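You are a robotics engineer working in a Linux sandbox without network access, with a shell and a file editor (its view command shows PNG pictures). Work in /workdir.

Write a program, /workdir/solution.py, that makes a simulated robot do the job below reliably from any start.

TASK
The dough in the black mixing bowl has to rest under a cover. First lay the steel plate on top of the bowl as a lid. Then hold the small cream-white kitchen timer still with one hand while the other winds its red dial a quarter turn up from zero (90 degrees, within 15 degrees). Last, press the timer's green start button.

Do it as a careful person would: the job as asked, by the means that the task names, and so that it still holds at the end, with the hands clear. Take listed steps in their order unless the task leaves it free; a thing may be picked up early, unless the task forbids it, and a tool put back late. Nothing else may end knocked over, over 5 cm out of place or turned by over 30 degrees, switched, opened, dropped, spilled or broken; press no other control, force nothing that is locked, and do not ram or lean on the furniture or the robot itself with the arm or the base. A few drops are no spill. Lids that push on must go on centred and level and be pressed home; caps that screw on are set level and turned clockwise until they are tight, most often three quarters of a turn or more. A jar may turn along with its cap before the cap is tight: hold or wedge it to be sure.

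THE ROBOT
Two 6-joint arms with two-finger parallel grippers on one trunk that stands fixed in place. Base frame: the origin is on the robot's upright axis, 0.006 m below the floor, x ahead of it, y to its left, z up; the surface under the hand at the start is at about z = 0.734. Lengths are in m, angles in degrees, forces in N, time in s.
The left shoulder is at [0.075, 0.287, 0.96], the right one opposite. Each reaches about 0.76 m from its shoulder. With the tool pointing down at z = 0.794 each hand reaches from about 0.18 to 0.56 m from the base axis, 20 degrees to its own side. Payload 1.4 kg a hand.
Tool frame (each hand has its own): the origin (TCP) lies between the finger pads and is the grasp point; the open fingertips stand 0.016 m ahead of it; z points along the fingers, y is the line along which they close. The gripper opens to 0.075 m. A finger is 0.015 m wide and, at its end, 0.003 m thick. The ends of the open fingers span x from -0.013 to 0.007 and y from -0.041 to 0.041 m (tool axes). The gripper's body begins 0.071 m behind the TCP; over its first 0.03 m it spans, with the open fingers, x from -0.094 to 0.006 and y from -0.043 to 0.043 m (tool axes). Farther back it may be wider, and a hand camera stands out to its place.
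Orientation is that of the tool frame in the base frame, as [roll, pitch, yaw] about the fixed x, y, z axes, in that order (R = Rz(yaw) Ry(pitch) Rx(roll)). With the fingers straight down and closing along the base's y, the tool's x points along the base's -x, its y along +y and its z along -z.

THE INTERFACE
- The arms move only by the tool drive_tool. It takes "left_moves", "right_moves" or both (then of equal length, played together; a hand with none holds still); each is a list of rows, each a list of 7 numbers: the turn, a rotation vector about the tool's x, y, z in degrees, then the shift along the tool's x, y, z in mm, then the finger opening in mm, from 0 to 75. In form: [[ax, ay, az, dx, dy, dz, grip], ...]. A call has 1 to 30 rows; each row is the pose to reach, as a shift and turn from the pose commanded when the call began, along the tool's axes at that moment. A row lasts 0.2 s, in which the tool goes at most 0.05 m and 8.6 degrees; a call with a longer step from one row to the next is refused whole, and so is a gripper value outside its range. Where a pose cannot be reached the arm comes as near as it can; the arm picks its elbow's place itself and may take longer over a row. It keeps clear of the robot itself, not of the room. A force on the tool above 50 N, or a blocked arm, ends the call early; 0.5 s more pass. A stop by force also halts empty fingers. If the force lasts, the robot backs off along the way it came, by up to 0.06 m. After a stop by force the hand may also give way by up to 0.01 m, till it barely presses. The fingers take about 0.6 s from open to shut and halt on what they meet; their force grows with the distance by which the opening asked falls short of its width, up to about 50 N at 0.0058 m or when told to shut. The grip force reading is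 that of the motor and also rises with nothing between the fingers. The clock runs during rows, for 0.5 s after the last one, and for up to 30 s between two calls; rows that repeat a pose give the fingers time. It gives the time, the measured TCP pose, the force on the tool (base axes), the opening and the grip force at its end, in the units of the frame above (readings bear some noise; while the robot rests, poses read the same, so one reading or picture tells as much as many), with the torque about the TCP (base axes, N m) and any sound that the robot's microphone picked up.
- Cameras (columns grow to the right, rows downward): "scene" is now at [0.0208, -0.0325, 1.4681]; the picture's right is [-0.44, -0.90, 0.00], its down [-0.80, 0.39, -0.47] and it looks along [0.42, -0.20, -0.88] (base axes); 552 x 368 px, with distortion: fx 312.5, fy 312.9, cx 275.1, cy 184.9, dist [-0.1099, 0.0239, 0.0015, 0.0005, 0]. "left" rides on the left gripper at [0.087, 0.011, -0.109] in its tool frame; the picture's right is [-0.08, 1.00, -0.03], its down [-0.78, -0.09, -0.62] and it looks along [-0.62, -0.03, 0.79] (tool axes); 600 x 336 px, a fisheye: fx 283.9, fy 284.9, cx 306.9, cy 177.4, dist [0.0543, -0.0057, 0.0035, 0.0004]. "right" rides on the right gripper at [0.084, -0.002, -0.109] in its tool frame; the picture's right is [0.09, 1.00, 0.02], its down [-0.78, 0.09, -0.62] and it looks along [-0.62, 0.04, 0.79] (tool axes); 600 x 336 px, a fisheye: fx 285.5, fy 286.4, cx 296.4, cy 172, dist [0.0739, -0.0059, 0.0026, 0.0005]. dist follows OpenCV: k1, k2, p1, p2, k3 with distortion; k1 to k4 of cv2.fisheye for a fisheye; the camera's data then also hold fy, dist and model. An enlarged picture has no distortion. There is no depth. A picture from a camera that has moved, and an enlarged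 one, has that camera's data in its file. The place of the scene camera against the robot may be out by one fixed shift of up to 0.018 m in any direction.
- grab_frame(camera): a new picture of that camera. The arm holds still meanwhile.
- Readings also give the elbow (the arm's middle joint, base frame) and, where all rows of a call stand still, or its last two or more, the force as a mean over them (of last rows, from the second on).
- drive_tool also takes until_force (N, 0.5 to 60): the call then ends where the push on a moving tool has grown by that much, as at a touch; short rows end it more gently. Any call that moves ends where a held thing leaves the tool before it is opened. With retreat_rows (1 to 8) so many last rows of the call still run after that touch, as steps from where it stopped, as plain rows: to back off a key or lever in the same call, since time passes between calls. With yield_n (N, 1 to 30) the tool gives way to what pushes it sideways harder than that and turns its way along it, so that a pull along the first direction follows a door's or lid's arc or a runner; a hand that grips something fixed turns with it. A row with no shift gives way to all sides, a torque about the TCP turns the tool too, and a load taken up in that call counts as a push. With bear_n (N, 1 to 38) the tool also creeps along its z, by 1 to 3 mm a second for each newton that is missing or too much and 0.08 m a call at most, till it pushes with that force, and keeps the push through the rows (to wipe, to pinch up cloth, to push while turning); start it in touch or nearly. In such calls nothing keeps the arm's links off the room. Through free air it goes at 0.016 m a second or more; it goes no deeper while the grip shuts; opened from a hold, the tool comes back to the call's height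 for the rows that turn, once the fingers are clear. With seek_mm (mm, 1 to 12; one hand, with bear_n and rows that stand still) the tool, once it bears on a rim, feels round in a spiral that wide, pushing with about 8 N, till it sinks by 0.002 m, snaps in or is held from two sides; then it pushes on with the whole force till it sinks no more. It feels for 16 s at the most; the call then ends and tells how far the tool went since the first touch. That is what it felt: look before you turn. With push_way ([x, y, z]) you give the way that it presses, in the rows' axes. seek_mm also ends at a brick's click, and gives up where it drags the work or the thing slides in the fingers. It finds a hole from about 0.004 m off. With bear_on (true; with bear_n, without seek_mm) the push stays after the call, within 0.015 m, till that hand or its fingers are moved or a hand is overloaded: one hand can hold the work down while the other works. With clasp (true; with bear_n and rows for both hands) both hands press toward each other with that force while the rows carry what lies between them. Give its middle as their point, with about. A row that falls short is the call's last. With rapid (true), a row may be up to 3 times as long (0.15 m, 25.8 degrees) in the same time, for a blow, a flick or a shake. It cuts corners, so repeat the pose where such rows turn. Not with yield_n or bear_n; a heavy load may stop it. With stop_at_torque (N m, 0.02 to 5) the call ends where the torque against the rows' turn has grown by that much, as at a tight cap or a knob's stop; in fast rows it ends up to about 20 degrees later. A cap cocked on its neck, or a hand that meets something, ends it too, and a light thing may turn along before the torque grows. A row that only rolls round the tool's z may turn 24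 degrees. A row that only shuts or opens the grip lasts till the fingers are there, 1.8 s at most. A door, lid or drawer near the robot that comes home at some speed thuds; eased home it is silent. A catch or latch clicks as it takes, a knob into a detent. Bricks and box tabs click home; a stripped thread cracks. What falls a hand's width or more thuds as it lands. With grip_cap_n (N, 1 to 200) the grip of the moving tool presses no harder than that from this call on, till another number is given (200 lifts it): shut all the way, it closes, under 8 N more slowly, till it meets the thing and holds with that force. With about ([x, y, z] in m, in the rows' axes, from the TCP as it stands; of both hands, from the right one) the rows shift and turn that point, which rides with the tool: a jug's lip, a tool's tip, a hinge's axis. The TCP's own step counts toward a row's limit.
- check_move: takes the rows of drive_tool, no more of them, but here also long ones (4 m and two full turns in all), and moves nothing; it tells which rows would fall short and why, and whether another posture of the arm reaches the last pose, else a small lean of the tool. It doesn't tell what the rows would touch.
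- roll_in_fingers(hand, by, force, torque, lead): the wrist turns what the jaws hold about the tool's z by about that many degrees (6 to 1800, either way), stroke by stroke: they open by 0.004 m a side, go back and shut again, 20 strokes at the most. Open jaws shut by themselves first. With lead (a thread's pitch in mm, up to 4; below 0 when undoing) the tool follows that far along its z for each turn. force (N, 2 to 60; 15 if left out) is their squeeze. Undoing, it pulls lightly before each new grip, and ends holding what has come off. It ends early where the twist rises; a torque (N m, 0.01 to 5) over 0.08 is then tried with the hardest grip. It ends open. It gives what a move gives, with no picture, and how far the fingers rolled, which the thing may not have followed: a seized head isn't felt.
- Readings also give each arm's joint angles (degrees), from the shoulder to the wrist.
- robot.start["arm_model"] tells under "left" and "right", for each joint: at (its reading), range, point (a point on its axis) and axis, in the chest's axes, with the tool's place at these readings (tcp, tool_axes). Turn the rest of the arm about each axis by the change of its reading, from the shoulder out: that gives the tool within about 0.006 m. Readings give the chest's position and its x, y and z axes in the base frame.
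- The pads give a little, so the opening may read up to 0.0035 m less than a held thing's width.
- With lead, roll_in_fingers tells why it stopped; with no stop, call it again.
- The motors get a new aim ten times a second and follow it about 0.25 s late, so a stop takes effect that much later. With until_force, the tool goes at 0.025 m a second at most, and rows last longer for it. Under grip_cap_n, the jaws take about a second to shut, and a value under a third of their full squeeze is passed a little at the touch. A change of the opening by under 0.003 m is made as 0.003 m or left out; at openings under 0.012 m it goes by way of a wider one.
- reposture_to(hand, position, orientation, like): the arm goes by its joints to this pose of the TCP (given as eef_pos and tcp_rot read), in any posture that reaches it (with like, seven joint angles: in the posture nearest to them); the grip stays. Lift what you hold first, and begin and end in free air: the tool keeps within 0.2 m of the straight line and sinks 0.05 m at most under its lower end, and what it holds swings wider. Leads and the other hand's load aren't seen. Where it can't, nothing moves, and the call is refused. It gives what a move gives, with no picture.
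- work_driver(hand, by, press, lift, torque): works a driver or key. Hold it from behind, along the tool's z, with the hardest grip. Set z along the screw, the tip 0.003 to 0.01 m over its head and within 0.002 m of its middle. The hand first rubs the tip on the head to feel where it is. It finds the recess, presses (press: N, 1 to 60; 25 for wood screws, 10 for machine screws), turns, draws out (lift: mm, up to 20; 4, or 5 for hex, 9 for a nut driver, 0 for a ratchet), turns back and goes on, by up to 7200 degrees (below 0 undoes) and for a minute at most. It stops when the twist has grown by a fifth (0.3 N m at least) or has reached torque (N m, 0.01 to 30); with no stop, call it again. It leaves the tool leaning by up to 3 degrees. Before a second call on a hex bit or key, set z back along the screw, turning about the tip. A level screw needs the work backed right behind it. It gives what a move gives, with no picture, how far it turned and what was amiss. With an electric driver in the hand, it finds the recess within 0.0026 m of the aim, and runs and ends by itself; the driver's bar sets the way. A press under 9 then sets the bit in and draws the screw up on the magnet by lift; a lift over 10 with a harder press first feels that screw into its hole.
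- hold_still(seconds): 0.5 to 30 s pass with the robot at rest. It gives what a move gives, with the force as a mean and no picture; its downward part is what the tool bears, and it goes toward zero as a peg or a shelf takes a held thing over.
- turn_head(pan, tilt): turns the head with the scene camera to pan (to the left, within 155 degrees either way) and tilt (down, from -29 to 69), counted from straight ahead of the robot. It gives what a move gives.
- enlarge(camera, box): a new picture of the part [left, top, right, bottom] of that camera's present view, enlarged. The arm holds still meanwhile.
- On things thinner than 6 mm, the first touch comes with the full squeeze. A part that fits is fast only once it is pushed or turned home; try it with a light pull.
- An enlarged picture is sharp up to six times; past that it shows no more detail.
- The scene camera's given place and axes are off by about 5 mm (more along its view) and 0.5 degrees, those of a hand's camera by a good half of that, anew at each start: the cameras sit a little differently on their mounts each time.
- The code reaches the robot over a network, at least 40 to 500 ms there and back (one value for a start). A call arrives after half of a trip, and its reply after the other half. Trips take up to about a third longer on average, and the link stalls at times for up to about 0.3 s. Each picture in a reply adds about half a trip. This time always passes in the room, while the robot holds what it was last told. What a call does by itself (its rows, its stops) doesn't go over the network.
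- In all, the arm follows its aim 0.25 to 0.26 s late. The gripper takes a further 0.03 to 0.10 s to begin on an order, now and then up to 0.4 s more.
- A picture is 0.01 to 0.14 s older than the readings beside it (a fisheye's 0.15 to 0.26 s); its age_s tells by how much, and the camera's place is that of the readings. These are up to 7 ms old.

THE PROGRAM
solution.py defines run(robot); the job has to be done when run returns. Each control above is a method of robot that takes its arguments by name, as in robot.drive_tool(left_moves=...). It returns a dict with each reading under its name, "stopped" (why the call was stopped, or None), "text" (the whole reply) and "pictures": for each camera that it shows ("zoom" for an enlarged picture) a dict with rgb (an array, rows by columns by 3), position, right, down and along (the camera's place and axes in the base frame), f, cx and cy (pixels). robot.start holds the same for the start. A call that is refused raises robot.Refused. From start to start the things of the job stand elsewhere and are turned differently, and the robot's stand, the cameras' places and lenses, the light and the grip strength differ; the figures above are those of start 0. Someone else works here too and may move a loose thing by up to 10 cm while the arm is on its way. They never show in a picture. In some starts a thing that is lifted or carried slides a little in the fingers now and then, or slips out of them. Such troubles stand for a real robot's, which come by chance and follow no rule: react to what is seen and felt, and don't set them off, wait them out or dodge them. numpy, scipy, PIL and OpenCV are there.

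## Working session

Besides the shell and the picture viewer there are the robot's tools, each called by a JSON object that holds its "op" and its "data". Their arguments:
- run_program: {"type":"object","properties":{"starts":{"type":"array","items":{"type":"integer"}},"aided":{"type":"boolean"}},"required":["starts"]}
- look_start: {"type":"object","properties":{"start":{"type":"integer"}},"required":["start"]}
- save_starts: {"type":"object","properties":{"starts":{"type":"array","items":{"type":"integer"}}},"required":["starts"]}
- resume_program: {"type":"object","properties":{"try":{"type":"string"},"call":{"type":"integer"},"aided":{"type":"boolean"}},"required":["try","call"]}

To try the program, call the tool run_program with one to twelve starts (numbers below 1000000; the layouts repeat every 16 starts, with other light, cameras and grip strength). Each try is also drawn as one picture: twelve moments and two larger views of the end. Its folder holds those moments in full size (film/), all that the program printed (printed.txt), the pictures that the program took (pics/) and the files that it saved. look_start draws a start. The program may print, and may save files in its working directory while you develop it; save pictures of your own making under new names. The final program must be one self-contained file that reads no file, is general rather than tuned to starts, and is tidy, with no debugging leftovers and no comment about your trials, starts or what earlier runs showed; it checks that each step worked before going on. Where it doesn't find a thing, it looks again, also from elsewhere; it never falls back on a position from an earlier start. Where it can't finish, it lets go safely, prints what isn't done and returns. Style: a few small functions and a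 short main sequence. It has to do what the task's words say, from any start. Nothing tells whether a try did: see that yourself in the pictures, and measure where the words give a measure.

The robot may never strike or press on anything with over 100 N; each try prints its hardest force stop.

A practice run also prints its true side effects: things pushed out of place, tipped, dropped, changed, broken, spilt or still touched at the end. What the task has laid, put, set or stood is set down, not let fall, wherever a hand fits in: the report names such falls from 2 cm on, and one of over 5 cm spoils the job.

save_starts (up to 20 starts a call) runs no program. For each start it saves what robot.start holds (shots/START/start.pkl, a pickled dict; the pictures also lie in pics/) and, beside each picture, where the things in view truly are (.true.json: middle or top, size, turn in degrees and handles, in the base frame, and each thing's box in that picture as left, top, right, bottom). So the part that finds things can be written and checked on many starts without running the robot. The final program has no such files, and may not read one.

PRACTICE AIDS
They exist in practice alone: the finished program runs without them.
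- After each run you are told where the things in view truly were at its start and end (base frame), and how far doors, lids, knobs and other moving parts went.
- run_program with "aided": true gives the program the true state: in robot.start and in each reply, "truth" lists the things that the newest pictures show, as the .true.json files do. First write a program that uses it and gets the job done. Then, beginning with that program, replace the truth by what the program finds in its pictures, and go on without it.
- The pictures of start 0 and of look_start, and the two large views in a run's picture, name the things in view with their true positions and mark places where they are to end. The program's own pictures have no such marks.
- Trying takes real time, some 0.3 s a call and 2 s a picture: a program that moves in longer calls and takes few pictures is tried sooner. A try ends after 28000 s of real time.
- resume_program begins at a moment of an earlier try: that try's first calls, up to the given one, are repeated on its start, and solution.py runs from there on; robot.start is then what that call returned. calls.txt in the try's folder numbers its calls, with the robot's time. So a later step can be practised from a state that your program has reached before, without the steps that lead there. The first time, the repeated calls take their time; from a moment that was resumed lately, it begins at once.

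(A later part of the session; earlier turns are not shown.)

```bash
cd /workdir && cat dev/parts/1_geometry.py dev/parts/2_vision.py
```

```text
"""Lay the steel plate on the mixing bowl, wind the timer a quarter turn and start it.

Poses are 4x4 matrices, lengths metres, angles degrees. The world is the room as the scene
camera sees it; each hand learns from its own camera how its readings differ from that.
"""
from collections import namedtuple

import cv2
import numpy as np
from numpy.linalg import inv, norm
from scipy import ndimage, optimize, signal
from scipy.spatial import distance
from scipy.spatial.transform import Rotation

X, Y, Z = np.eye(3)

# Plate and bowl: middle and radius of the rim. Timer: foot of the dial and width of the case,
# with x toward the button and y toward the display and the dial's zero mark.
Thing = namedtuple("Thing", "pose size")


class Miss(Exception):
    """A step did not come out as it should; the hands clear off and it is tried anew."""


# ---------------------------------------------------------------- geometry

def unit(v):
    return v / norm(v, axis=-1, keepdims=True)


def dot(a, b):
    return (a * b).sum(-1)


def bearing(v):
    return np.degrees(np.arctan2(v[..., 1], v[..., 0]))


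def wrap(angle):
    return (angle + 180) % 360 - 180


def shift(v):
    pose = np.zeros(np.shape(v)[:-1] + (4, 4)) + np.eye(4)
    pose[..., :3, 3] = v
    return pose


def turn(axis, angle=1.0):
    v = np.multiply.outer(angle, axis)
    pose = shift(0 * v)
    pose[..., :3, :3] = Rotation.from_rotvec(v.reshape(-1, 3), degrees=True).as_matrix().reshape(v.shape + (3,))
    return pose


def origin(pose):
    return pose[..., :3, 3]


def attitude(pose):
    return shift(-origin(pose)) @ pose


def rotvec(pose):
    return Rotation.from_matrix(pose[:3, :3]).as_rotvec(degrees=True)


def carry(pose, points):
    return points @ np.swapaxes(pose[..., :3, :3], -1, -2) + origin(pose)[..., None, :]


def point(thing, local):
    return origin(thing.pose @ shift(np.multiply(local, thing.size)))


def about(centre, rotation):
    return shift(centre) @ rotation @ shift(-centre)


def tilt(pose):
    return np.degrees(np.arccos(min(pose[2, 2], 1)))


def choices(*ranges):
    return [a.ravel() for a in np.meshgrid(*ranges, indexing="ij")]


# ---------------------------------------------------------------- the arms

ARM_BASE = {"left": np.array([.06, .3, .96]), "right": np.array([.06, -.3, .96])}
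OUTWARD = {"left": 1, "right": -1}
UPPER_ARM, FOREARM = .264, .2523
JOINT_RANGE = np.array([[-140, -88, 2, -88, -88, -118], [140, 118, 175, 88, 88, 118]])
JOINT_STIFFNESS = np.array([80, 80, 80, 10, 10, 10])
WRIST = np.array([-.044, 0, -.1661])
TIP = np.array([.004, 0, .016])
HAND_BALLS = np.array([  # x, y, z, radius in the tool frame
    [0, 0, .002, .008], [-.008, 0, -.02, .014], [-.02, 0, -.055, .026],
    [-.02, .02, -.092, .028], [-.02, -.02, -.092, .028], [-.07, .02, -.092, .028], [-.07, -.02, -.092, .028],
    [-.044, 0, -.13, .035], [-.044, 0, -.18, .045], [-.044, 0, -.24, .045],
    [.035, 0, -.135, .02], [.087, 0, -.115, .025]])


def tool(azimuth, lean=0, roll=0, skew=0):
    """Fingers pointing down, then leaning toward the azimuth; skew tips them within the pads' plane."""
    return turn(Z, azimuth) @ turn(Y, 180 - np.asarray(lean)) @ turn(Z, roll) @ turn(Y, skew)


def joints(side, pose):
    """Joint angles, points on the joints' axes, these axes, and the reach to spare at tool poses."""
    wrist, x, z = origin(pose @ shift(WRIST)), pose[..., :3, 0], pose[..., :3, 2]
    out = unit((wrist - ARM_BASE[side]) * (1 - Z))
    normal = np.cross(Z, out)
    link = unit(z - normal * dot(z, normal)[..., None])
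    shoulder, knuckle = ARM_BASE[side] + .02 * out, wrist - .0741 * link
    span = knuckle - shoulder
    bend = np.arccos(np.clip((dot(span, span) - UPPER_ARM**2 - FOREARM**2) / (2 * UPPER_ARM * FOREARM), -1, 1))
    q2 = np.arctan2(dot(span, out), span[..., 2]) - np.angle(UPPER_ARM + FOREARM * np.exp(1j * bend))
    q3 = bend + np.radians(13.75)
    q4 = np.arctan2(dot(link, out), link[..., 2]) % (2 * np.pi) - q2 - q3
    across = np.cross(normal, link)
    q6 = np.arctan2(dot(np.cross(across, x), z), dot(across, x))
    angles = np.stack([np.radians(bearing(out)), q2, q3, q4, np.arcsin(dot(z, normal)), q6], -1)
    elbow = shoulder + UPPER_ARM * (out * np.sin(q2)[..., None] + Z * np.cos(q2)[..., None])
    return (np.degrees(angles), [ARM_BASE[side], shoulder, elbow, knuckle, wrist, wrist],
            [Z, normal, normal, normal, across, z], UPPER_ARM + FOREARM - norm(span, axis=-1))


def strain(side, pose):
    """Near 0 for an easy pose, 1 at the end of a joint's range or of the arm's reach."""
    angles, _, _, spare = joints(side, pose)
    slack = np.minimum(angles - JOINT_RANGE[0], JOINT_RANGE[1] - angles)
    return np.exp(-slack / 10).sum(-1) + np.exp(-spare / .018)


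def crowding(pose, table, obstacles):
    """Near 0 where the hand's body is well clear, 1 where it meets the table or an obstacle (top, radius)."""
    balls = carry(pose, HAND_BALLS[2:, :3])
    gap = balls[..., 2] - table
    for top, radius in obstacles:
        gap = np.minimum(gap, np.maximum(norm((balls - top)[..., :2], axis=-1) - radius, balls[..., 2] - top[2]))
    return np.exp(-(gap - HAND_BALLS[2:, 3]).min(-1) / .012)


# ---------------------------------------------------------------- outlines, as strokes of twelve points

def arcs(x, y, z, radius, parts, half_span=180):
    a = np.radians(half_span) * ((np.arange(parts * 12) + .5) / (parts * 6) - 1).reshape(parts, 12)
    return np.stack([x + radius * np.cos(a), y + radius * np.sin(a), z + 0 * a], -1)


def box(x, y, z, half_x, half_y, part):
    t, one = np.linspace(-part, part, 12), np.ones(12)
    sides = (t, one), (t, -one), (one, t), (-one, t)
    return np.array([np.stack([x + half_x * u, y + half_y * v, z * one], -1) for u, v in sides])


def finger_outline(opening):
    ends = np.array([[[5.3, 3.5, 16], [6.6, 6.4, -4]], [[3.2, 0, 15], [-7.7, 0, 8]],
                     [[-7.7, 0, 8], [-15.4, -.3, -4]], [[6, .3, 16], [6, 3.2, 16]]]) / 1000
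    finger = np.linspace(ends[:, 0], ends[:, 1], 12, axis=1) + Y * opening / 2
    return np.vstack([finger, finger * [1, -1, 1]])


# In units of the thing's size.
PLATE_HEIGHT, BOWL_HEIGHT, TIMER_HEIGHT = .21, 1.05, .24
PLATE_WALL = 30
CASE, DIAL_TOP, BUTTON = np.array([[.18, .208, 0], [0, 0, .17], [.472, -.013, .046]])
DIAL_RADIUS = .19
BOWL_OUTLINE = arcs(0, 0, 0, 1, 5, 95)
BOWL_WALL = np.vstack(arcs(0, 0, -.55, -.8, 4, 65))
NO_BALLS = np.zeros((0, 4))
TIMER_OUTLINE = np.vstack([box(.181, .508, 0, .35, .133, .9), box(*CASE - .04 * Z, .5, .537, .85),
                           arcs(*DIAL_TOP, .168, 3), arcs(0, 0, .01, DIAL_RADIUS, 2), arcs(*BUTTON, .105, 2)])


def plate_outline(plate, eye, balls=NO_BALLS):
    """What an eye sees of the plate's rim, floor and foot, past its own wall and the balls (x, y, z, radius)."""
    rim, floor, foot = arcs(0, 0, 0, 1, 14), arcs(0, 0, -.167, .89, 12), arcs(0, 0, -PLATE_HEIGHT, .89, 12)
    rays = [origin(inv(plate.pose) @ shift(eye)) / plate.size - ring[:, 6] for ring in (floor, foot)]
    out = [norm(ring[:, 6] - ray * ring[0, 0, 2] / ray[:, 2:], axis=1) for ring, ray in zip((floor, foot), rays)]
    outline = np.vstack([rim, floor[out[0] < .98], foot[out[1] > 1.03]]) * plate.size
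    rays = unit(carry(plate.pose, outline[:, 6]) - eye)
    return outline[(norm(np.cross(rays[:, None], balls[:, :3] - eye), axis=-1) > balls[:, 3]).all(1)]


# ---------------------------------------------------------------- pictures

def project(picture, points):
    local = (points - picture["position"]) @ np.array([picture[k] for k in ("right", "down", "along")]).T
    xy = local[..., :2] / np.maximum(local[..., 2:], 1e-3)
    r, k = norm(xy, axis=-1, keepdims=True) + 1e-12, picture.get("dist")
    if picture.get("model") == "fisheye":
        t = np.arctan(r)
        xy = xy * t * np.polyval([k[3], k[2], k[1], k[0], 1], t * t) / r
    elif k is not None:
        p = np.array([k[3], k[2]])
        xy = xy * (np.polyval([k[4], k[1], k[0], 1], r * r) + 2 * dot(xy, p)[..., None]) + p * r * r
    return xy * [picture["f"], picture.get("fy", picture["f"])] + [picture["cx"], picture["cy"]]


def lookup(image, pixels):
    flat = pixels.reshape(-1, pixels.shape[-2], 2).clip(-1e4, 1e4).astype(np.float32)
    return cv2.remap(np.float32(image), flat, None, cv2.INTER_LINEAR).reshape(pixels.shape[:-1] + image.shape[2:])


def colours(picture, points):
    return lookup(picture["rgb"], project(picture, points))


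def blur(image, sigma):
    return cv2.GaussianBlur(np.float32(image), (0, 0), sigma)


def level_grid(centre, half, step):
    t = np.arange(-half, half + step / 2, step)
    return centre + t[:, None, None] * X + t[:, None] * Y


def view_centre(picture, height):
    eye, along = np.array([picture["position"], picture["along"]])
    return eye + along * (height - eye[2]) / along[2]


def scaled(thing, eye, factor):
    """The thing as it would be if it looked the same from so many times as far."""
    return Thing(shift((origin(thing.pose) - eye) * (factor - 1)) @ thing.pose, thing.size * factor)


def edge_field(rgb, floor):
    """Each pixel's edge direction as a doubled angle, of length near 1 on clear edges."""
    tone = np.log(blur(rgb, .9) + 20)
    g = np.gradient(tone, axis=1) + 1j * np.gradient(tone, axis=0)
    return (g * g).sum(-1) / ((abs(g)**2).sum(-1) + floor**2)


def fit_outline(picture, outline, guess, across, along, tip=0, yaw=0, stretch=0, tries=3):
    """The pose near the guess where the outline lies best on edges, how well (up to 1), and its height factor."""
    field = edge_field(picture["rgb"], .02)
    field = sum(w * blur(np.dstack([field.real, field.imag]), s) for w, s in ((.4, .7), (.3, 2), (.3, 5)))
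    ray = unit(origin(guess) - picture["position"])
    side = unit(np.cross(ray, picture["right"]))
    axes = np.array([side * across, np.cross(ray, side) * across, ray * along])

    def pose(x):
        return shift(origin(guess) + x[..., :3] @ axes) @ turn(x[..., 3:6] * [tip, tip, yaw]) @ attitude(guess)

    def misfit(x):
        points = outline.reshape(-1, 3) * (1 + x[6, :, None, None] * stretch * Z)
        pixels = project(picture, carry(pose(x.T), points)).reshape(x.shape[1], -1, 12, 2)
        tangent = np.angle(np.gradient(pixels, axis=2) @ [1, 1j])
        return (lookup(field, pixels) @ [1, 1j] * np.exp(-2j * tangent)).real.mean((1, 2))

    best = min((optimize.differential_evolution(
        misfit, [(-1, 1)] * 7, strategy="randtobest1bin", popsize=20, recombination=.9, maxiter=200, tol=.002,
        seed=seed, polish=False, vectorized=True, updating="deferred") for seed in range(tries)), key=lambda r: r.fun)
    return pose(best.x), -best.fun, 1 + best.x[6] * stretch


def spot_rounds(picture, height):
    """Rough places of the likeliest plate (round and grey) and bowl (round and black around its dough)."""
    grid = level_grid(view_centre(picture, height), .6, .004)
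    rgb = colours(picture, grid)
    field, radii = edge_field(rgb, .035), np.arange(.065, .155, .003)
    offset = level_grid(0, .16, .004) @ [1j, 1, 0]
    rings = [np.exp(-((abs(offset) - r) / .003)**2) for r in radii]
    votes = np.array([signal.fftconvolve(field, w * np.exp(-2j * np.angle(offset)) / w.sum(), "same").real for w in rings])
    best, plates, bowls = votes.max(0), [(.35, None)], [(.5, None)]
    for i, j in np.argwhere((best == ndimage.maximum_filter(best, 21)) & (best > .35)):
        away = turn(Z, bearing(grid[i, j] - picture["position"]))
        thing = Thing(shift(grid[i, j]) @ away, radii[votes[:, i, j].argmax()])
        inside = rgb[norm(grid - grid[i, j], axis=-1) < .85 * thing.size]
        light = inside.max(1) + 1
        if np.percentile(light, 20) < .27 * np.percentile(light, 90):
            bowls.append((best[i, j], thing))
        else:
            plates.append((best[i, j] - np.median(np.ptp(inside, axis=1) / light), thing))
    return [max(found, key=lambda f: f[0])[1] for found in (plates, bowls)]


def spot_timer(picture, centre, half):
    """The rough place of the timer: a green spot with a white face and a dark dial about it."""
    grid = level_grid(centre, half, .002)
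    rgb = colours(picture, grid)
    green = blur((rgb[..., 1] - rgb[..., 0]) / (rgb[..., 0] + rgb[..., 1] + 20), 1.5)
    white = blur(picture["rgb"].min(-1), .002 * picture["f"] / norm(centre - picture["position"]))
    face = np.vstack([level_grid(CASE, .72, .06).reshape(-1, 3), *arcs(0, 0, .09, .12, 4)])
    pattern = (abs(face - CASE).max(1) < .52) & (norm(face, axis=1) > .2) & (norm(face - BUTTON, axis=1) > .12)
    yaw, size = choices(np.arange(0, 360, 4), np.geomspace(.06, .125, 20))
    layouts = carry(turn(Z, yaw), face - BUTTON) * size[:, None, None]
    best, timer = .4, None
    peaks = np.argwhere((green == ndimage.maximum_filter(green, 15)) & (green > .06))
    for i, j in sorted(peaks, key=lambda p: -green[tuple(p)])[:25]:
        button = grid[(norm(grid - grid[i, j], axis=-1) < .018) & (green > .5 * green[i, j])].mean(0)
        seen = lookup(white, project(picture, button + layouts))
        score = unit(seen - seen.mean(1, keepdims=True) + 1e-3) @ unit(pattern - pattern.mean())
        k = score.argmax()
        if score[k] > best:
            best, timer = score[k], Thing(shift(button) @ turn(Z, yaw[k]) @ shift(-BUTTON * size[k]), size[k])
    return timer


def dial_angle(picture, timer, relief):
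    """How far clockwise of the zero mark the dial's white pointer stands."""
    angles = np.arange(-60, 300, 2)
    pointer = np.outer(np.linspace(.07, .14, 10), Y) + .185 * relief * Z
    rgb = colours(picture, carry(timer.pose @ turn(Z, -angles), pointer * timer.size))
    pale = (rgb.min(-1) / (rgb.max(-1) + 20)).mean(1)
    return angles[ndimage.gaussian_filter1d(pale, 4, mode="wrap").argmax()]
```

```bash
cd /workdir && cat dev/parts/3_robot.py
```

```text
# ---------------------------------------------------------------- hand and head

def camera_pose(picture):
    return np.vstack([np.transpose([picture[k] for k in CAMERA_KEYS]), [0, 0, 0, 1]])


def near(pose, target, tolerance):
    step = inv(pose) @ target
    return norm(origin(step)) < tolerance and norm(rotvec(step)) < 500 * tolerance


CAMERA_KEYS = "right", "down", "along", "position"
LARGEST_OFFSET = .06


class Hand:
    """One arm. Its readings are off by a twist about the wrist and an offset, learned from sightings."""

    def __init__(self, robot, side):
        self.robot, self.side = robot, side
        self.twist, self.offset = np.eye(4), np.zeros(3)
        self.pressing, self.parked, self.at_work = np.eye(4), False, False
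        self.note(robot.start)
        self.opening = np.clip(self.width, 0, .075)
        picture = robot.start["pictures"][side]
        fingers, score, _ = fit_outline(picture, finger_outline(self.width), self.reading, .008, .012)
        self.given_mount = inv(self.reading) @ camera_pose(picture)
        self.mount = inv(fingers) @ camera_pose(picture) if score > .45 else self.given_mount

    def note(self, reply):
        roll, pitch, yaw = reply[self.side + "_tcp_rot"]
        self.reading = shift(reply[self.side + "_eef_pos"]) @ turn(Z, yaw) @ turn(Y, pitch) @ turn(X, roll)
        self.force = np.array(reply[self.side + "_wrist_force"])
        self.width = reply[self.side + "_gripper_width"]
        if reply.get("stopped"):
            raise Miss(f"the {self.side} arm stopped: {reply['stopped']}")

    @property
    def pose(self):
        return shift(self.offset) @ about(origin(self.reading @ shift(WRIST)), self.twist) @ self.reading

    def as_read(self, pose):
        return shift(-self.offset) @ about(origin(pose @ shift(WRIST)), self.twist.T) @ pose

    def balls(self):
        _, points, axes, _ = joints(self.side, self.pose)
        hand = np.c_[carry(self.pose, HAND_BALLS[:, :3]), HAND_BALLS[:, 3]]
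        return np.vstack([hand, [*points[3], .05], [*points[4] - .06 * axes[4], .04]])

    def learn(self, pose):
        """Take it that the hand is at this pose of the world."""
        self.twist = attitude(pose) @ attitude(self.reading).T
        self.offset = origin(pose @ shift(WRIST)) - origin(self.reading @ shift(WRIST))

    def picture(self):
        picture = self.robot.grab_frame(camera=self.side)["pictures"][self.side]
        self.reading = camera_pose(picture) @ inv(self.given_mount)
        return {**picture, **dict(zip(CAMERA_KEYS, (self.pose @ self.mount)[:3].T))}

    def drive(self, steps, opening=None):
        """Send the aim through steps in the tool's frame while the fingers go to the opening."""
        openings = np.linspace(self.opening, self.opening if opening is None else opening, len(steps) + 1)[1:]
        self.opening = openings[-1]
        rows = np.array([[*rotvec(step), *1000 * origin(step), 1000 * gap] for step, gap in zip(steps, openings)])
        self.note(self.robot.drive_tool(**{self.side + "_moves": rows.tolist()}))

    def nudge(self, step, opening=None, rows=1):
        rows = int(min(30, np.ceil(max(rows, norm(rotvec(step)) / 5, norm(origin(step)) / .025))))
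        parts = np.arange(1, rows + 1) / rows
        self.drive(shift(np.outer(parts, origin(step))) @ turn(rotvec(step), parts), opening)

    def fingers(self, opening, rows=3):
        self.nudge(np.eye(4), opening, rows)

    def move(self, target, opening=None):
        self.nudge(inv(self.reading) @ self.as_read(target), opening)

    def reach(self, target, opening=None):
        """Move, then make up for what the soft joints leave undone."""
        for _ in range(3):
            self.move(target, opening)
            if near(self.pose, target, .003):
                break

    def home_in(self, target, sight, opening, tolerance):
        """Go to target() and look with sight(self), over again until the camera finds the hand there."""
        self.at_work = True
        for _ in range(4):
            self.reach(target(), opening)
            sight(self)
            if near(self.pose, target(), tolerance):
                return
        raise Miss(f"the {self.side} hand does not come to its place")

    def touch(self, target, way, lag=.007, beyond=.025):
        """Creep along a line through the target until the hand stays behind its aim by lag."""
        self.move(shift(-.01 * way) @ target)
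        start, force, step = origin(self.pose), self.force, .003
        for sent in np.arange(step, .01 + beyond + lag, step):
            self.move(shift(way * (dot(origin(self.pose) - origin(target), way) + step)) @ target)
            if sent - dot(origin(self.pose) - start, way) > lag or dot(force - self.force, way) > 14:
                return
        raise Miss(f"the {self.side} hand met nothing where it should have touched")

    def press(self, force):
        """From a touch, aim so far on that the joints' springs push the tips straight down with this much more force."""
        _, points, axes, _ = joints(self.side, self.reading)
        levers = np.cross(axes, origin(self.reading @ shift(TIP)) - points)
        gives = np.degrees(levers @ (-force * Z) / JOINT_STIFFNESS)
        turns = [about(centre, turn(axis, give)) for centre, axis, give in zip(points, axes, gives)]
        step = np.linalg.multi_dot([inv(self.reading), *turns, self.reading])
        self.pressing = self.pressing @ step
        self.nudge(step, rows=6)

    def let_go(self):
        """Ease off what the hand presses or holds and draw back along the fingers."""
        if not self.at_work:
            return
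        ease, self.pressing, self.at_work = inv(self.pressing), np.eye(4), False
        if norm(origin(ease)):
            self.nudge(ease, rows=4)
        elif self.width > self.opening + .001:
            self.fingers(min(.075, self.width + .015), 6)
        self.nudge(shift(-.06 * Z), rows=5)

    def swing(self, reading):
        angles = Rotation.from_matrix(reading[:3, :3]).as_euler("xyz", degrees=True)
        self.note(self.robot.reposture_to(hand=self.side, position=origin(reading).tolist(), orientation=angles.tolist()))

    def come_over(self, target, height):
        """Leave the parking place for a pose at this height from which the camera sees the target."""
        over = target @ shift([.06, 0, -.1])
        pull = np.linspace(-.1, .2, 16)
        inward = unit((ARM_BASE[self.side] - origin(over)) * (1 - Z))
        over = shift(np.outer(pull, inward) + Z * (height - origin(over)[2])) @ over
        self.parked = False
        self.swing(over[np.argmin(strain(self.side, over) + 3 * abs(pull))])

    def park(self):
        """Draw back from the work and go aside, out of the scene camera's way."""
        if self.parked:
            return
        self.let_go()
        self.twist, self.offset = np.eye(4), np.zeros(3)
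        rise = ARM_BASE[self.side][2] + .02 - origin(self.reading)[2]
        if rise > 0:
            pull = np.linspace(-.05, .2, 11)
            inward = unit((ARM_BASE[self.side] - origin(self.reading)) * (1 - Z))
            raised = shift(np.outer(pull, inward) + Z * rise) @ self.reading
            self.move(raised[np.argmin(strain(self.side, raised) + 3 * abs(pull))])
        out = OUTWARD[self.side]
        self.swing(shift(ARM_BASE[self.side] + [0, .22 * out, .06]) @ tool(90 * out))
        self.parked = True


class Scene:
    """Where the things are. The head has no depth, so their scale is a guess until a hand has gauged it."""

    def __init__(self, robot):
        self.robot = robot
        self.table = ARM_BASE["left"][2] - .22
        self.view = self.plate = self.bowl = self.black = self.timer = self.relief = self.wound = None

    @property
    def eye(self):
        return np.array(self.view["position"])

    def seat(self):
        """The middle of the plate's rim when it lies on the bowl."""
        return origin(self.bowl.pose) + Z * PLATE_HEIGHT * self.plate.size

    def rescale(self, factor):
        self.table = self.eye[2] + (self.table - self.eye[2]) * factor
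        self.plate, self.bowl, self.timer = (scaled(t, self.eye, factor) for t in (self.plate, self.bowl, self.timer))

    def standing(self, thing, height, floor=None):
        """The thing slid along the line of sight until it stands on the floor; height is in units of its size."""
        floor = self.table if floor is None else floor
        return scaled(thing, self.eye, (self.eye[2] - floor) / (self.eye - point(thing, -height * Z))[2])

    def close_up(self, centre, radius):
        middle, half = project(self.view, centre), self.view["f"] * radius / norm(centre - self.eye)
        corners = np.clip([middle - half, middle + half], 0, self.view["rgb"].shape[1::-1])
        return self.robot.enlarge(camera="scene", box=corners.astype(int).ravel().tolist())["pictures"]["zoom"]

    def fit_plate(self, guess, across, along, tip, balls=NO_BALLS):
        picture = self.close_up(origin(guess.pose), 1.15 * guess.size + across)
        pose, score, _ = fit_outline(picture, plate_outline(guess, self.eye, balls), guess.pose, across, along, tip)
        if score < .42:
            raise Miss("the plate is not to be seen")
        return Thing(pose, guess.size)

    def find_plate(self, spot):
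        if self.plate is None:
            self.plate = self.standing(self.fit_plate(spot, .025, .14, 0), PLATE_HEIGHT)
        else:
            self.plate = scaled(self.fit_plate(spot, .025, .14, 25), self.eye, self.plate.size / spot.size)

    def find_bowl(self, spot):
        picture = self.close_up(origin(spot.pose), 1.5 * spot.size)
        pose, score, _ = fit_outline(picture, BOWL_OUTLINE * spot.size, spot.pose, .02, .1)
        if score < .6:
            raise Miss("the bowl is not to be seen")
        self.bowl = self.standing(Thing(pose, spot.size), BOWL_HEIGHT)
        self.black = np.median(self.bowl_wall(picture))

    def bowl_wall(self, picture):
        return colours(picture, carry(self.bowl.pose, BOWL_WALL * self.bowl.size)).max(-1)

    def bowl_in_place(self):
        """Whether the bowl's near wall, which shows under the plate, is still where it was."""
        wall = self.bowl_wall(self.close_up(origin(self.bowl.pose), 1.5 * self.bowl.size))
        return np.mean(wall < 1.5 * self.black + 15) > .8

    def find_timer(self, spot):
        picture = self.close_up(point(spot, CASE), .95 * spot.size)
        pose, score, self.relief = fit_outline(picture, TIMER_OUTLINE * spot.size, spot.pose, .015, .12, 0, 15, .25)
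        if score < .5:
            raise Miss("the timer is not to be seen")
        self.timer = self.standing(Thing(pose, spot.size), TIMER_HEIGHT * self.relief)
        self.wound = dial_angle(picture, self.timer, self.relief)

    def sight_plate(self, hand):
        """Place the hand by its view of the plate; the scale is that at which both cameras agree on its height."""
        picture, plate = hand.picture(), self.plate
        camera = picture["position"]
        seen, score, _ = fit_outline(picture, plate_outline(plate, camera), plate.pose, .11, .1, 9, tries=5)
        if score < .35:
            raise Miss("the plate is not where it was")
        factor = (self.eye - camera)[2] / (self.eye - origin(plate.pose @ inv(seen) @ shift(camera)))[2]
        self.rescale(factor)
        hand.learn(self.plate.pose @ inv(scaled(Thing(seen, 1), camera, factor).pose) @ hand.pose)
        if norm(hand.offset) > LARGEST_OFFSET:
            raise Miss("the plate has been moved")

    def sight_timer(self, hand):
        """Place the hand by its view of the timer, and read the dial."""
        picture, timer = hand.picture(), self.timer
        camera, outline = picture["position"], TIMER_OUTLINE * timer.size * [1, 1, self.relief]
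        spot = spot_timer(picture, point(timer, BUTTON), .16)
        guesses = [scaled(guess, camera, timer.size / guess.size).pose for guess in (timer, spot) if guess]
        fits = [fit_outline(picture, outline, guess, .012, .18 * norm(origin(guess) - camera), 10, 15) for guess in guesses]
        seen, score, _ = max(fits, key=lambda fit: fit[1])
        if score < .4:
            raise Miss("the timer is not where it was")
        self.wound = dial_angle(picture, Thing(seen, timer.size), self.relief)
        hand.learn(timer.pose @ inv(seen) @ hand.pose)
        if norm(hand.offset) > LARGEST_OFFSET or norm(rotvec(hand.twist)) > 15:
            raise Miss("the timer has been moved")

    def look(self, pan=None, down=55):
        if pan is not None:
            self.robot.turn_head(pan=float(pan), tilt=float(down))
        self.view = self.robot.grab_frame(camera="scene")["pictures"]["scene"]

    def survey(self, *names):
        """Find the named things, turning the head further and further as long as one is missing."""
        finders = {"plate": self.find_plate, "bowl": self.find_bowl, "timer": self.find_timer}
        for pan in None, 0, 35, -35, 70, -70:
            self.look(pan)
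            spots = dict(zip(("plate", "bowl"), spot_rounds(self.view, self.table + .04)))
            spots["timer"] = spot_timer(self.view, view_centre(self.view, self.table + .04), .55)
            trouble = Miss(f"the {' and '.join(n for n in names if spots[n] is None)} is not to be seen")
            if all(spots[name] for name in names):
                if self.timer is None:
                    sight = np.mean([origin(spots[name].pose) for name in names], 0) - self.eye
                    self.look(bearing(sight), np.degrees(np.arcsin(-unit(sight)[2])))
                try:
                    return [finders[name](spots[name]) for name in names]
                except Miss as miss:
                    trouble = miss
        raise trouble
```

```bash
cd /workdir && cat dev/parts/4_plans.py dev/parts/5_plate.py dev/parts/6_timer.py dev/parts/7_main.py
```

```text
# ---------------------------------------------------------------- choosing grips

def rim_grip(plate, side, skew):
    """The tool astride the plate's wall with its tips just over the table, in the plate's frame."""
    tip = np.array([-.91, 0, -.12]) * plate.size
    return shift(tip) @ tool(0, PLATE_WALL, -90 * OUTWARD[side], skew) @ shift(.008 * X - TIP)


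def plan_laying(scene, hand, grip):
    """The plate's pose on the bowl that is easy for the arm and leaves it in view; it slopes only for more reach."""
    azimuth, slope = choices(np.arange(-180, 180, 4), np.arange(9))
    poses = shift(scene.seat()) @ turn(Z, azimuth) @ about(-X * scene.bowl.size, turn(Y, -slope))
    aside = norm(np.cross(origin(poses @ grip @ shift(WRIST)) - scene.eye, unit(scene.seat() - scene.eye)), axis=-1)
    cost = strain(hand.side, hand.as_read(poses @ grip)) + .17 * slope + 3 * np.maximum(0, .17 - aside)
    return cost.min(), poses[cost.argmin()]


def plan_taking(scene, hand):
    """Cost, tool pose and grip (in the frame of the plate as it is held) of the best way to take the plate."""
    plate, plans = scene.plate, []
    obstacles = [(point(scene.timer, CASE + .25 * Z), .75 * scene.timer.size), (origin(scene.bowl.pose), scene.bowl.size)]
    for skew in range(0, 37, 6):
        grip = rim_grip(plate, hand.side, skew)
        poses = plate.pose @ turn(Z, np.arange(0, 360, 3)) @ grip
        cost = strain(hand.side, poses) + strain(hand.side, shift(.13 * Z) @ poses) + .5 * crowding(poses, scene.table, obstacles)
        plans.append((cost.min() + plan_laying(scene, hand, grip)[0] + .002 * skew, poses[cost.argmin()], grip))
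    return min(plans, key=lambda plan: plan[0])


def dial_grip(azimuth, lean):
    """The tool astride the dial with its tips on the timer's face, in the timer's frame."""
    return tool(azimuth, lean) @ shift(.003 * X - TIP)


def plan_timer(scene, timer):
    """The winding arm, its grip at the start of a stroke, the stroke's length and the other hand's hold."""
    covered_bowl = [(scene.seat(), scene.plate.size + .01)]
    plans = []
    for winder, holder in (("left", "right"), ("right", "left")):
        along, azimuth, lean, roll = choices([-.1, .18, .46], np.arange(0, 360, 15), [35, 45, 55, 63], [-90, -45, 0, 45, 90])
        holds = shift((np.outer(along, X) + .55 * Y) * timer.size) @ tool(azimuth, lean, roll) @ shift(-TIP)
        holding = strain(holder, timer.pose @ holds) + crowding(timer.pose @ holds, scene.table, covered_bowl) + .003 * lean
        keep = holding.argsort()[:400]
        holds, holding = holds[keep], holding[keep]
        holder_balls = carry(holds, HAND_BALLS[:, :3]).reshape(-1, 3)
        azimuth, lean, stroke = choices(np.arange(0, 360, 10), [10, 20, 30, 40], [90, 45])
        grips = dial_grip(azimuth[:, None] - np.outer(stroke, np.linspace(0, 1, 4)), lean[:, None])
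        winding = (strain(winder, timer.pose @ grips) + crowding(timer.pose @ grips, scene.table, covered_bowl)).max(1)
        winding += .005 * abs(lean - 18) + .2 * (stroke < 90) + .3 * grips[:, 0, 0, 1]**8
        radii = HAND_BALLS[:, 3] + .02 * (HAND_BALLS[:, 2] > -.07)
        for i in winding.argsort()[:30]:
            apart = distance.cdist(holder_balls, carry(grips[i], HAND_BALLS[:, :3]).reshape(-1, 3))
            gap = ((apart - np.tile(radii, 4)).min(1).reshape(len(holds), -1) - HAND_BALLS[:, 3]).min(1)
            cost = winding[i] + holding + np.exp(-gap / .012)
            k = cost.argmin()
            plans.append((cost[k], winder, holder, grips[i, 0], stroke[i], holds[k]))
    return min(plans, key=lambda plan: plan[0])


def plan_poke(scene, spot):
    """The arm and the nearly upright tool pose, in the timer's frame, that bring the tips to a spot of the timer."""
    azimuth, lean = choices(np.arange(0, 360, 10), [10, 20, 30, 40])
    poses = shift(spot * scene.timer.size) @ tool(azimuth, lean) @ shift(-TIP)
    cost = crowding(scene.timer.pose @ poses, scene.table, [(scene.seat(), scene.plate.size + .01)]) + .01 * lean
    costs = {side: cost + strain(side, scene.timer.pose @ poses) for side in ARM_BASE}
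    side = min(costs, key=lambda s: costs[s].min())
    return side, poses[costs[side].argmin()]


# ---------------------------------------------------------------- the plate

def take_plate(scene, hand):
    """Pinch the plate's wall; gives the grip."""
    hand.come_over(plan_taking(scene, hand)[1], ARM_BASE[hand.side][2] + .02)
    scene.sight_plate(hand)
    hand.move(plan_taking(scene, hand)[1] @ shift([.03, 0, -.09]), .075)
    scene.sight_plate(hand)
    _, target, grip = plan_taking(scene, hand)
    on_plate = inv(scene.plate.pose) @ target
    hand.home_in(lambda: scene.plate.pose @ on_plate @ shift([.01, 0, -.04]), scene.sight_plate, .05, .008)
    target = scene.plate.pose @ on_plate
    hand.reach(target @ shift(-.026 * Z), .026)
    if origin(scene.plate.pose)[2] < scene.table + .04:
        hand.touch(target @ shift(-.005 * Z), target[:3, 2])
    else:
        hand.reach(target)
    hand.fingers(0, 8)
    hand.fingers(0)
    if not .001 < hand.width < .008:
        raise Miss("the fingers did not close on the plate's wall")
    return inv(target @ inv(grip)) @ hand.pose


def watch_plate(scene, hand, grip, resting=False):
    """The pose of the plate in the hand: its height from the arm or from the bowl under it, the rest from the head."""
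    if hand.width < .001:
        raise Miss("the plate has slipped out of the fingers")
    guess = hand.pose @ inv(grip)
    height = scene.seat()[2] if resting else origin(guess)[2]
    seen = scene.fit_plate(Thing(guess, scene.plate.size), .05, .012, 12, hand.balls())
    height += resting * scene.bowl.size * np.radians(tilt(seen.pose))
    return scene.standing(seen, 0, height).pose


def at_height(pose, height):
    return shift(Z * (height - origin(pose)[2])) @ pose


def seat_plate(scene, hand, grip):
    """Carry the plate over the bowl and lower it, over again until it rests on the middle."""
    hand.reach(shift(.05 * Z) @ hand.pose)
    lifted = watch_plate(scene, hand, grip)
    grip = inv(lifted) @ hand.pose
    level = shift(origin(lifted)) @ turn(Z, bearing(lifted[:3, 0]))
    hand.reach(at_height(level, scene.seat()[2] + .045) @ grip)
    hand.reach(shift(.045 * Z) @ plan_laying(scene, hand, grip)[1] @ shift(-.015 * X) @ grip)
    hand.learn(watch_plate(scene, hand, grip) @ grip)
    if not scene.bowl_in_place():
        raise Miss("the bowl has been moved")
    for tolerance in .005, .006, .009, .013:
        target = plan_laying(scene, hand, grip)[1] @ grip
        hand.reach(shift(.02 * Z) @ target)
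        hand.touch(target, -Z, .01, .035)
        resting = watch_plate(scene, hand, grip, resting=True)
        hand.learn(resting @ grip)
        if norm((origin(resting) - scene.seat())[:2]) < tolerance:
            return
        hand.move(shift(.025 * Z) @ hand.pose)
    raise Miss("the plate does not come to the middle of the bowl")


def cover_bowl(scene, hands):
    hand = min(hands.values(), key=lambda h: plan_taking(scene, h)[0])
    grip = take_plate(scene, hand)
    taken, errors = hand.pose, (hand.twist, hand.offset)
    try:
        seat_plate(scene, hand, grip)
    except (Miss, hand.robot.Refused):
        if hand.width > .001:
            hand.twist, hand.offset = errors
            for pose in hand.pose, taken:
                hand.reach(at_height(pose, scene.seat()[2] + .045))
            hand.reach(shift(.025 * Z) @ taken)
            hand.touch(taken, -Z, .01)
        raise


def bowl_covered(scene):
    scene.survey("plate", "timer")
    plate = scene.standing(scene.plate, 0, scene.seat()[2])
    off = norm(origin(plate.pose) - scene.seat())
    if off > 2 * plate.size:
        scene.survey("bowl")
    return off < .016 and abs(plate.size / scene.plate.size - 1) < .05 and tilt(plate.pose) < 5 and scene.bowl_in_place()


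# ---------------------------------------------------------------- the timer

def hold_timer(scene, hand, hold):
    hand.home_in(lambda: shift(.025 * Z) @ scene.timer.pose @ hold @ shift(-.025 * Z), scene.sight_timer, .075, .008)
    target = scene.timer.pose @ hold
    hand.fingers(0, 4)
    hand.reach(shift(.018 * Z) @ target)
    hand.touch(target, -Z)
    hand.press(6)


def grip_dial(scene, hand, grip):
    target, width = scene.timer.pose @ grip, 2 * DIAL_RADIUS * scene.timer.size
    hand.reach(shift(.02 * Z) @ target, width + .013)
    hand.touch(target, -Z)
    if origin(hand.pose)[2] > origin(target)[2] + .01:
        raise Miss("a finger has come down on the dial")
    hand.move(shift(.009 * Z) @ hand.pose)
    hand.fingers(width - .014, 4)
    hand.fingers(width - .014)
    if abs(hand.width - width + .003) > .007:
        raise Miss("the fingers did not close on the dial")


def turn_dial(scene, hand, angle):
    axis = inv(hand.pose) @ scene.timer.pose
    hand.drive(about(origin(axis) * (1 - Y), turn(-axis[:3, 2], np.linspace(0, angle, 19)[1:])))


def wind_timer(scene, hands):
    _, winder, holder, grip, stroke, hold = plan_timer(scene, scene.timer)
    winder, holder = hands[winder], hands[holder]
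    for hand, pose in (holder, hold), (winder, grip):
        hand.come_over(scene.timer.pose @ pose, scene.table + .19)
        hand.fingers(.075)
        scene.sight_timer(hand)
    hold_timer(scene, holder, hold)
    for _ in range(5):
        winder.home_in(lambda: shift(.04 * Z) @ scene.timer.pose @ grip, scene.sight_timer, .06, .005)
        if abs(scene.wound - 90) < 7:
            return
        grip_dial(scene, winder, grip)
        winder.picture(); scene.close_up(origin(scene.timer.pose), .15) # DEV
        turn_dial(scene, winder, np.clip(90 - scene.wound, -20, stroke + 8))
        winder.picture(); scene.close_up(origin(scene.timer.pose), .15) # DEV
        winder.fingers(winder.width + .014, 4)
        winder.move(shift(.04 * Z) @ winder.pose)


def run(robot):
    hands = {side: Hand(robot, side) for side in ARM_BASE}
    scene = Scene(robot)
    for hand in hands.values():
        hand.park()
    scene.survey("plate", "bowl", "timer")
    cover_bowl(scene, hands)
    for hand in hands.values():
        hand.park()
    print(bowl_covered(scene))
    wind_timer(scene, hands)
    for hand in hands.values():
        hand.let_go()
    for hand in hands.values():
        hand.park()
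    scene.survey("timer")
```

```bash
cd /workdir && cat solution.py; echo ------; cat dev/run_all.py; echo -----; cat dev/tracer.py; echo ------; cat dev/util.py; echo -----; cat dev/p1.py; cat mont.py
```

```text
import sys,traceback; sys.path.insert(0,'/workdir/dev')
import tracer
def run(robot):
    G,robot=tracer.start(robot); globals().update({k:v for k,v in G.items() if k!='run'})
    scene,hands=tracer.restore(G,robot,'/workdir/runs/010_start14/state192.pkl')
    side,poke=plan_poke(scene,BUTTON); hand=hands[side]; target=scene.timer.pose@poke
    hand.come_over(target,scene.table+.19); hand.fingers(.075); scene.sight_timer(hand)
    hand.home_in(lambda:shift(.04*Z)@target,scene.sight_timer,.075,.005)
    hand.fingers(0,4); hand.reach(shift(.018*Z)@target); hand.touch(target,-Z); hand.picture()
    for i in range(4):
        hand.press(3); r=robot.grab_frame(camera=side); say(truth(r,'timer start button'))
    hand.park()
    for i in range(3): scene.close_up(point(scene.timer,CASE),.07); say(robot.hold_still(seconds=6).get('heard'))
from base import truth
------
import sys,traceback; sys.path.insert(0,'/workdir/dev')
import tracer
def run(robot):
    G,robot=tracer.start(robot)
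    try: G['run'](robot)
    except Exception as e: G['say'](traceback.format_exc()); print('CRASH',repr(e))
-----
# dev wrapper: loads the parts and prints what they do
import glob, pickle, numpy as np, functools, traceback
from base import Log, truth
np.set_printoptions(precision=1,suppress=True,linewidth=220)
def load(src=None):
    G={}
    if src: exec(compile(src,'sol','exec'),G)
    else:
        for f in sorted(glob.glob('/workdir/dev/parts/*.py')): exec(compile(open(f).read(),f,'exec'),G)
    out=open('trace.txt','w'); S={'n':lambda:0}; G['S']=S
    def say(*a): print(S['n'](),*a,file=out,flush=True)
    G['say']=say
    o,rv=G['origin'],G['rotvec']; H,Sc=G['Hand'],G['Scene']
    def after(owner,name,fn):
        d=owner if isinstance(owner,dict) else None
        f=d.get(name) if d is not None else getattr(owner,name,None)
        if f is None: return
        def g(*a,**k):
            try: r=f(*a,**k)
            except Exception as e: say('!!',name,type(e).__name__,e); raise
            try: fn(r,*a)
            except Exception as e: say('tracer',name,e)
            return r
        if d is not None: d[name]=g
        else: setattr(owner,name,g)
    G['after']=after
    note=H.note
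    def note2(s,r):
        try: note(s,r)
        finally:
            std={'arm_model','stopped','text','time_s','pictures','truth','chest position','chest axes','head pan, tilt'}
            ex={k:v for k,v in r.items() if k not in std and not k.startswith(('left_','right_')) and 'joints allow' not in k}
            who=[f.name for f in traceback.extract_stack() if f.name not in('g','note2','drive','nudge','move')][-1]
            say('  ',who,s.side[0],o(s.pose)*1000,'F',s.force,'w',round(s.width*1000,1),ex or '',r.get('stopped') or '')
    H.note=note2
    after(G,'fit_outline',lambda r,p,ol,g,*a,**k:say('fit',len(ol),'q %.2f k %.2f'%r[1:],'d',(o(r[0])-o(g))*1000,rv(r[0]@np.linalg.inv(g)),'tilt %.1f'%G['tilt'](r[0])))
    after(H,'learn',lambda r,s,p:say('learn',s.side,s.offset*1000,rv(s.twist)))
    after(H,'touch',lambda r,s,t,*a,**k:say('touched',(o(s.pose)-o(t))*1000))
    after(Sc,'rescale',lambda r,s,f:say('rescale %.3f table %.3f plate %.3f timer %.4f'%(f,s.table,s.plate.size*2,s.timer.size)))
    def things(s): return ' '.join(f'{n} {o(t.pose)*1000} {t.size*1000:.1f}' for n,t in(('plate',s.plate),('bowl',s.bowl),('timer',s.timer)))
    def surveyed(r,s,*a):
        S['scene']=s; say('survey',things(s),'wound',s.wound,'tilt %.1f'%G['tilt'](s.plate.pose))
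        pickle.dump(({k:(tuple(v) if isinstance(v,G['Thing']) else v) for k,v in vars(s).items() if k!='robot'},{h.side:{k:v for k,v in vars(h).items() if k!='robot'} for h in S['hands']}),open('state%d.pkl'%S['n'](),'wb'))
    after(Sc,'survey',surveyed)
    S['hands']=[]; after(H,'__init__',lambda r,s,*a:S['hands'].append(s))
    after(G,'watch_plate',lambda r,s,*a:say('plate-seat',(o(r)-s.seat())*1000,'tilt %.1f'%G['tilt'](r)))
    after(Sc,'bowl_wall',lambda r,s,*a:say('wall',np.percentile(r,[10,50,80,100])))
    after(G,'dial_angle',lambda r,*a:say('dial',r))
    after(G,'plan_laying',lambda r,*a:traceback.extract_stack()[-3].name=='seat_plate' and say('lay %.2f az %.0f slope %.0f'%(r[0],G['bearing'](r[1][:3,0]),G['tilt'](r[1]))))
    after(G,'plan_timer',lambda r,s,t:say('plan %.2f'%r[0],r[1],r[4],*['az %.0f lean %.0f'%(G['bearing']((t.pose@p)[:3,2]),180-G['tilt'](p)) for p in(r[3],r[5])],G['joints'](r[2],t.pose@r[5])[0]))
    after(G,'plan_taking',lambda r,s,h:say('take',h.side,'%.2f'%r[0],G['joints'](h.side,r[1])[0],'lean %.0f'%(180-G['tilt'](r[1]))))
    return G
def start(robot,src=None):
    G=load(src); robot=Log(robot); G['S']['n']=lambda:robot.n
    return G,robot
def restore(G,robot,f):
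    sc,hs=pickle.load(open(f,'rb')); scene=G['Scene'](robot); hands={}
    vars(scene).update({k:(G['Thing'](*v) if k in('plate','bowl','timer') else v) for k,v in sc.items()})
    for side,v in hs.items():
        h=hands[side]=object.__new__(G['Hand']); vars(h).update(v,robot=robot); G['S']['hands'].append(h); h.note(robot.start)
    return scene,hands
------
import json,time,glob,sys,os,pickle
sys.path.insert(0,'/workdir'); sys.path.insert(0,'/workdir/dev')
from base import loadpic,readlog,truth
from mont import mont
for f in sorted(glob.glob('/workdir/dev/parts/*.py')): exec(compile(open(f).read(),f,'exec'))
np.set_printoptions(precision=3,suppress=True,linewidth=200)
def draw(pic,curves,col=(0,255,0),im=None,r=7):
    im=pic['rgb'][:,:,::-1].copy() if im is None else im
    for p in project(pic,np.reshape(curves,(-1,3))):
        if abs(p).max()<5000: cv2.circle(im,(int(round(p[0]*8)),int(round(p[1]*8))),r,col,-1,cv2.LINE_AA,3)
    return im
def at(thing,eye,z): return scaled(thing,eye,(eye[2]-z)/(eye[2]-origin(thing.pose)[2]))
def reading(r,side):
    a=r[side+'_tcp_rot']; return shift(r[side+'_eef_pos'])@turn(Z,a[2])@turn(Y,a[1])@turn(X,a[0])
-----
from util import *
def layout(n):
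    T={}
    for cam in('scene','left','right'):
        for t in json.load(open(f'/workdir/shots/{n}/pics/000_{cam}.true.json'))['things']: T[t['name']]=t
    s=Scene(None); p,b,t,d=[T[k] for k in('steel plate','mixing bowl','kitchen timer','timer dial')]
    s.table=p['foot_top_z'][0]; s.view={'position':[.04,0,1.48]}; s.relief=1
    s.plate=Thing(shift([*p['centre'][:2],p['foot_top_z'][1]]),p['size'][0]/2)
    s.bowl=Thing(shift([*b['centre'][:2],b['foot_top_z'][1]]),b['size'][0]/2)
    s.timer=Thing(shift(d['pivot'])@turn(Z,bearing(np.subtract(t['centre'],d['pivot']))-49),t['size'][0])
    return s
def hand(side):
    h=object.__new__(Hand); h.side=side; h.twist=np.eye(4); h.offset=np.zeros(3); return h
if __name__=='__main__':
  for n in range(16):
    s=layout(n); h=min(map(hand,ARM_BASE),key=lambda h:plan_taking(s,h)[0]); c,T,g=plan_taking(s,h); l,P=plan_laying(s,h,g); J=joints(h.side,P@g)
    print(n,h.side,'%.2f lay %.2f skew %.0f az %.0f slope %.0f'%(c,l,np.degrees(np.arcsin(g[1,2])),bearing(P[:3,0]),tilt(P)),J[0].round(),'%.3f'%J[3])
import sys,cv2,numpy as np,os
def mont(files,out,cols=3,W=552,H=None):
    ims=[]
    for f in files:
        im=cv2.imread(f) if isinstance(f,str) else f
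        s=W/im.shape[1]
        if H: s=min(s,H/im.shape[0])
        im=cv2.resize(im,None,fx=s,fy=s,interpolation=cv2.INTER_AREA if s<1 else cv2.INTER_CUBIC)
        if isinstance(f,str): cv2.putText(im,'/'.join(f.split('/')[-3::2])[:-4],(3,14),0,0.45,(0,255,255),1)
        ims.append(im)
    h=max(i.shape[0] for i in ims); w=max(i.shape[1] for i in ims)
    ims=[np.pad(i,((0,h-i.shape[0]),(0,w-i.shape[1]),(0,0))) for i in ims]
    while len(ims)%cols: ims.append(np.zeros_like(ims[0]))
    cv2.imwrite(out,np.vstack([np.hstack(ims[j:j+cols]) for j in range(0,len(ims),cols)]))
if __name__=='__main__':
    mont(sys.argv[4:],sys.argv[1],int(sys.argv[2]),int(sys.argv[3]))
```

```bash
cd /workdir && ls runs/011_start14 runs/011_start14/pics; cut -c1-220 runs/011_start14/trace.txt | head -80; cat runs/011_start14/printed.txt | head -30
```

```text
runs/011_start14:
calls.txt
film
film.png
log.pkl
pics
printed.txt
solution.py
trace.txt

runs/011_start14/pics:
226_zoom.json
226_zoom.png
229_left.json
229_left.png
232_left.json
232_left.png
236_left.json
236_left.png
250_left.json
250_left.png
252_left.json
252_left.png
254_left.json
254_left.png
256_left.json
256_left.png
259_left.json
259_left.png
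264_zoom.json
264_zoom.png
267_zoom.json
267_zoom.png
269_zoom.json
269_zoom.png
0    restore l [  61.4  522.4 1019.3] F [0.  2.8 1.2] w 0.0 {'5.93 times; it has an f, cx and cy of its own': ''} 
0    restore r [  58.9 -521.9 1021.7] F [-1.2 -2.1  0.6] w 59.9 {'5.93 times; it has an f, cx and cy of its own': ''} 
1    swing l [436.4 165.1 999.7] F [-7.2  3.  -3.6] w 0.0  
2    fingers l [436.4 165.1 999.8] F [-3.1  1.  -2.4] w 75.0  
3 fit 15 q 0.38 k 1.00 d [-25.8   9.   14.4] [-10.   10.   -4.9] tilt 14.1
3 fit 15 q 0.58 k 1.00 d [ 2.1 -1.  -1.4] [-1.2  4.  -1.2] tilt 4.2
3 dial 62
3 learn left [-10.3 -17.2   3.4] [ 1.3 -4.   4.8]
4    reach l [522.2 128.7 891.7] F [-10.5   2.5  -2.3] w 75.0  
5 fit 15 q 0.47 k 1.00 d [ -4.6 -11.5   0.9] [-0.1 -0.3 -0.4] tilt 0.3
5 fit 15 q 0.47 k 1.00 d [-19.4  12.9  20.1] [ 0.3 -0.2 -8.8] tilt 0.4
5 dial 214
5 learn left [-4.9 -5.9  2.5] [ 1.4 -3.7  5.2]
6    reach l [522.2 134.4 881.6] F [ 5.1 -1.5  0.4] w 75.0  
7    reach l [519.7 127.8 882.6] F [-4.5  2.7 -2.8] w 75.0  
8    reach l [522.6 127.8 890.6] F [ 1.7 -0.3 -1.8] w 75.0  
9 fit 15 q 0.46 k 1.00 d [-2.1 -0.4  0.7] [-0.5  0.  -0.1] tilt 0.5
9 dial 222
9 learn left [-3.  -7.6  2.1] [ 1.9 -3.8  5.3]
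10    fingers l [525.1 127.9 893.7] F [ 5.3 -1.9  0.3] w 0.0  
11    reach l [521.9 129.1 872. ] F [ 7.3 -1.9  1.4] w 0.0  
12    reach l [521.7 129.2 871.1] F [-7.2  2.  -0.6] w 0.0  
13    reach l [522.  129.5 871.2] F [-2.2  0.4  1.1] w 0.0  
14    touch l [522.9 129.6 861.7] F [ 1.4 -1.5  1.8] w 0.0  
15    touch l [521.9 130.2 858.6] F [-0.2  0.8  2.2] w 0.0  
16    touch l [522.1 130.  856.1] F [-0.9 -0.3  1.4] w 0.0  
17    touch l [521.4 130.2 852.4] F [-5.3  0.6  1.6] w 0.0  
18    touch l [522.3 129.3 848.7] F [-0.2  0.3  2.2] w 0.0 {'heard': 'click'} 
19    touch l [522.9 129.5 848.7] F [-7.9  1.7  1.8] w 0.0  
20    touch l [523.5 129.7 848. ] F [-6.6  2.   2.8] w 0.0  
21    touch l [523.4 129.5 848. ] F [-1.7 -0.2  4. ] w 0.0  
21 touched [ 1.5 -0.2 -1.9]
23    press l [522.9 129.2 847.1] F [-7.2  1.5  5.1] w 0.0  
24 {'name': 'timer start button', 'centre': [0.515, 0.126, 0.829], 'moves': 'slides', 'axis': [0.0, 0.0, -1.0], 'now': 0.002, 'shut_open': [0.0, 0.002]}
25    press l [522.8 129.4 846.7] F [0.5 0.4 9.5] w 0.0  
26 {'name': 'timer start button', 'centre': [0.515, 0.126, 0.829], 'moves': 'slides', 'axis': [0.0, 0.0, -1.0], 'now': 0.002, 'shut_open': [0.0, 0.002]}
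27    press l [522.6 129.9 846.4] F [-1.5  0.9 13.3] w 0.0  
28 {'name': 'timer start button', 'centre': [0.515, 0.126, 0.829], 'moves': 'slides', 'axis': [0.0, 0.0, -1.0], 'now': 0.002, 'shut_open': [0.0, 0.002]}
29    press l [522.6 130.3 846.1] F [ 0.4  0.  14.1] w 0.0  
30 {'name': 'timer start button', 'centre': [0.515, 0.126, 0.829], 'moves': 'slides', 'axis': [0.0, 0.0, -1.0], 'now': 0.002, 'shut_open': [0.0, 0.002]}
31    let_go l [523.1 128.2 848.5] F [-5.8  1.8  2.4] w 0.0  
32    let_go l [502.5 141.7 881.6] F [ 3.7 -1.3 -1.9] w 0.0  
33    park l [447.2 161.2 980.8] F [ 0.6 -0.3 -3.2] w 0.0  
34    swing l [  60.6  523.4 1019.1] F [0.8 3.1 1.5] w 0.0  
36 None
38 None
40 None
```

```bash
cd /workdir && python mont.py pics/a.png 3 600 runs/011_start14/pics/{229_left,232_left,236_left,250_left,259_left,226_zoom,264_zoom,267_zoom,269_zoom}.png
```

```text
(no output)
```

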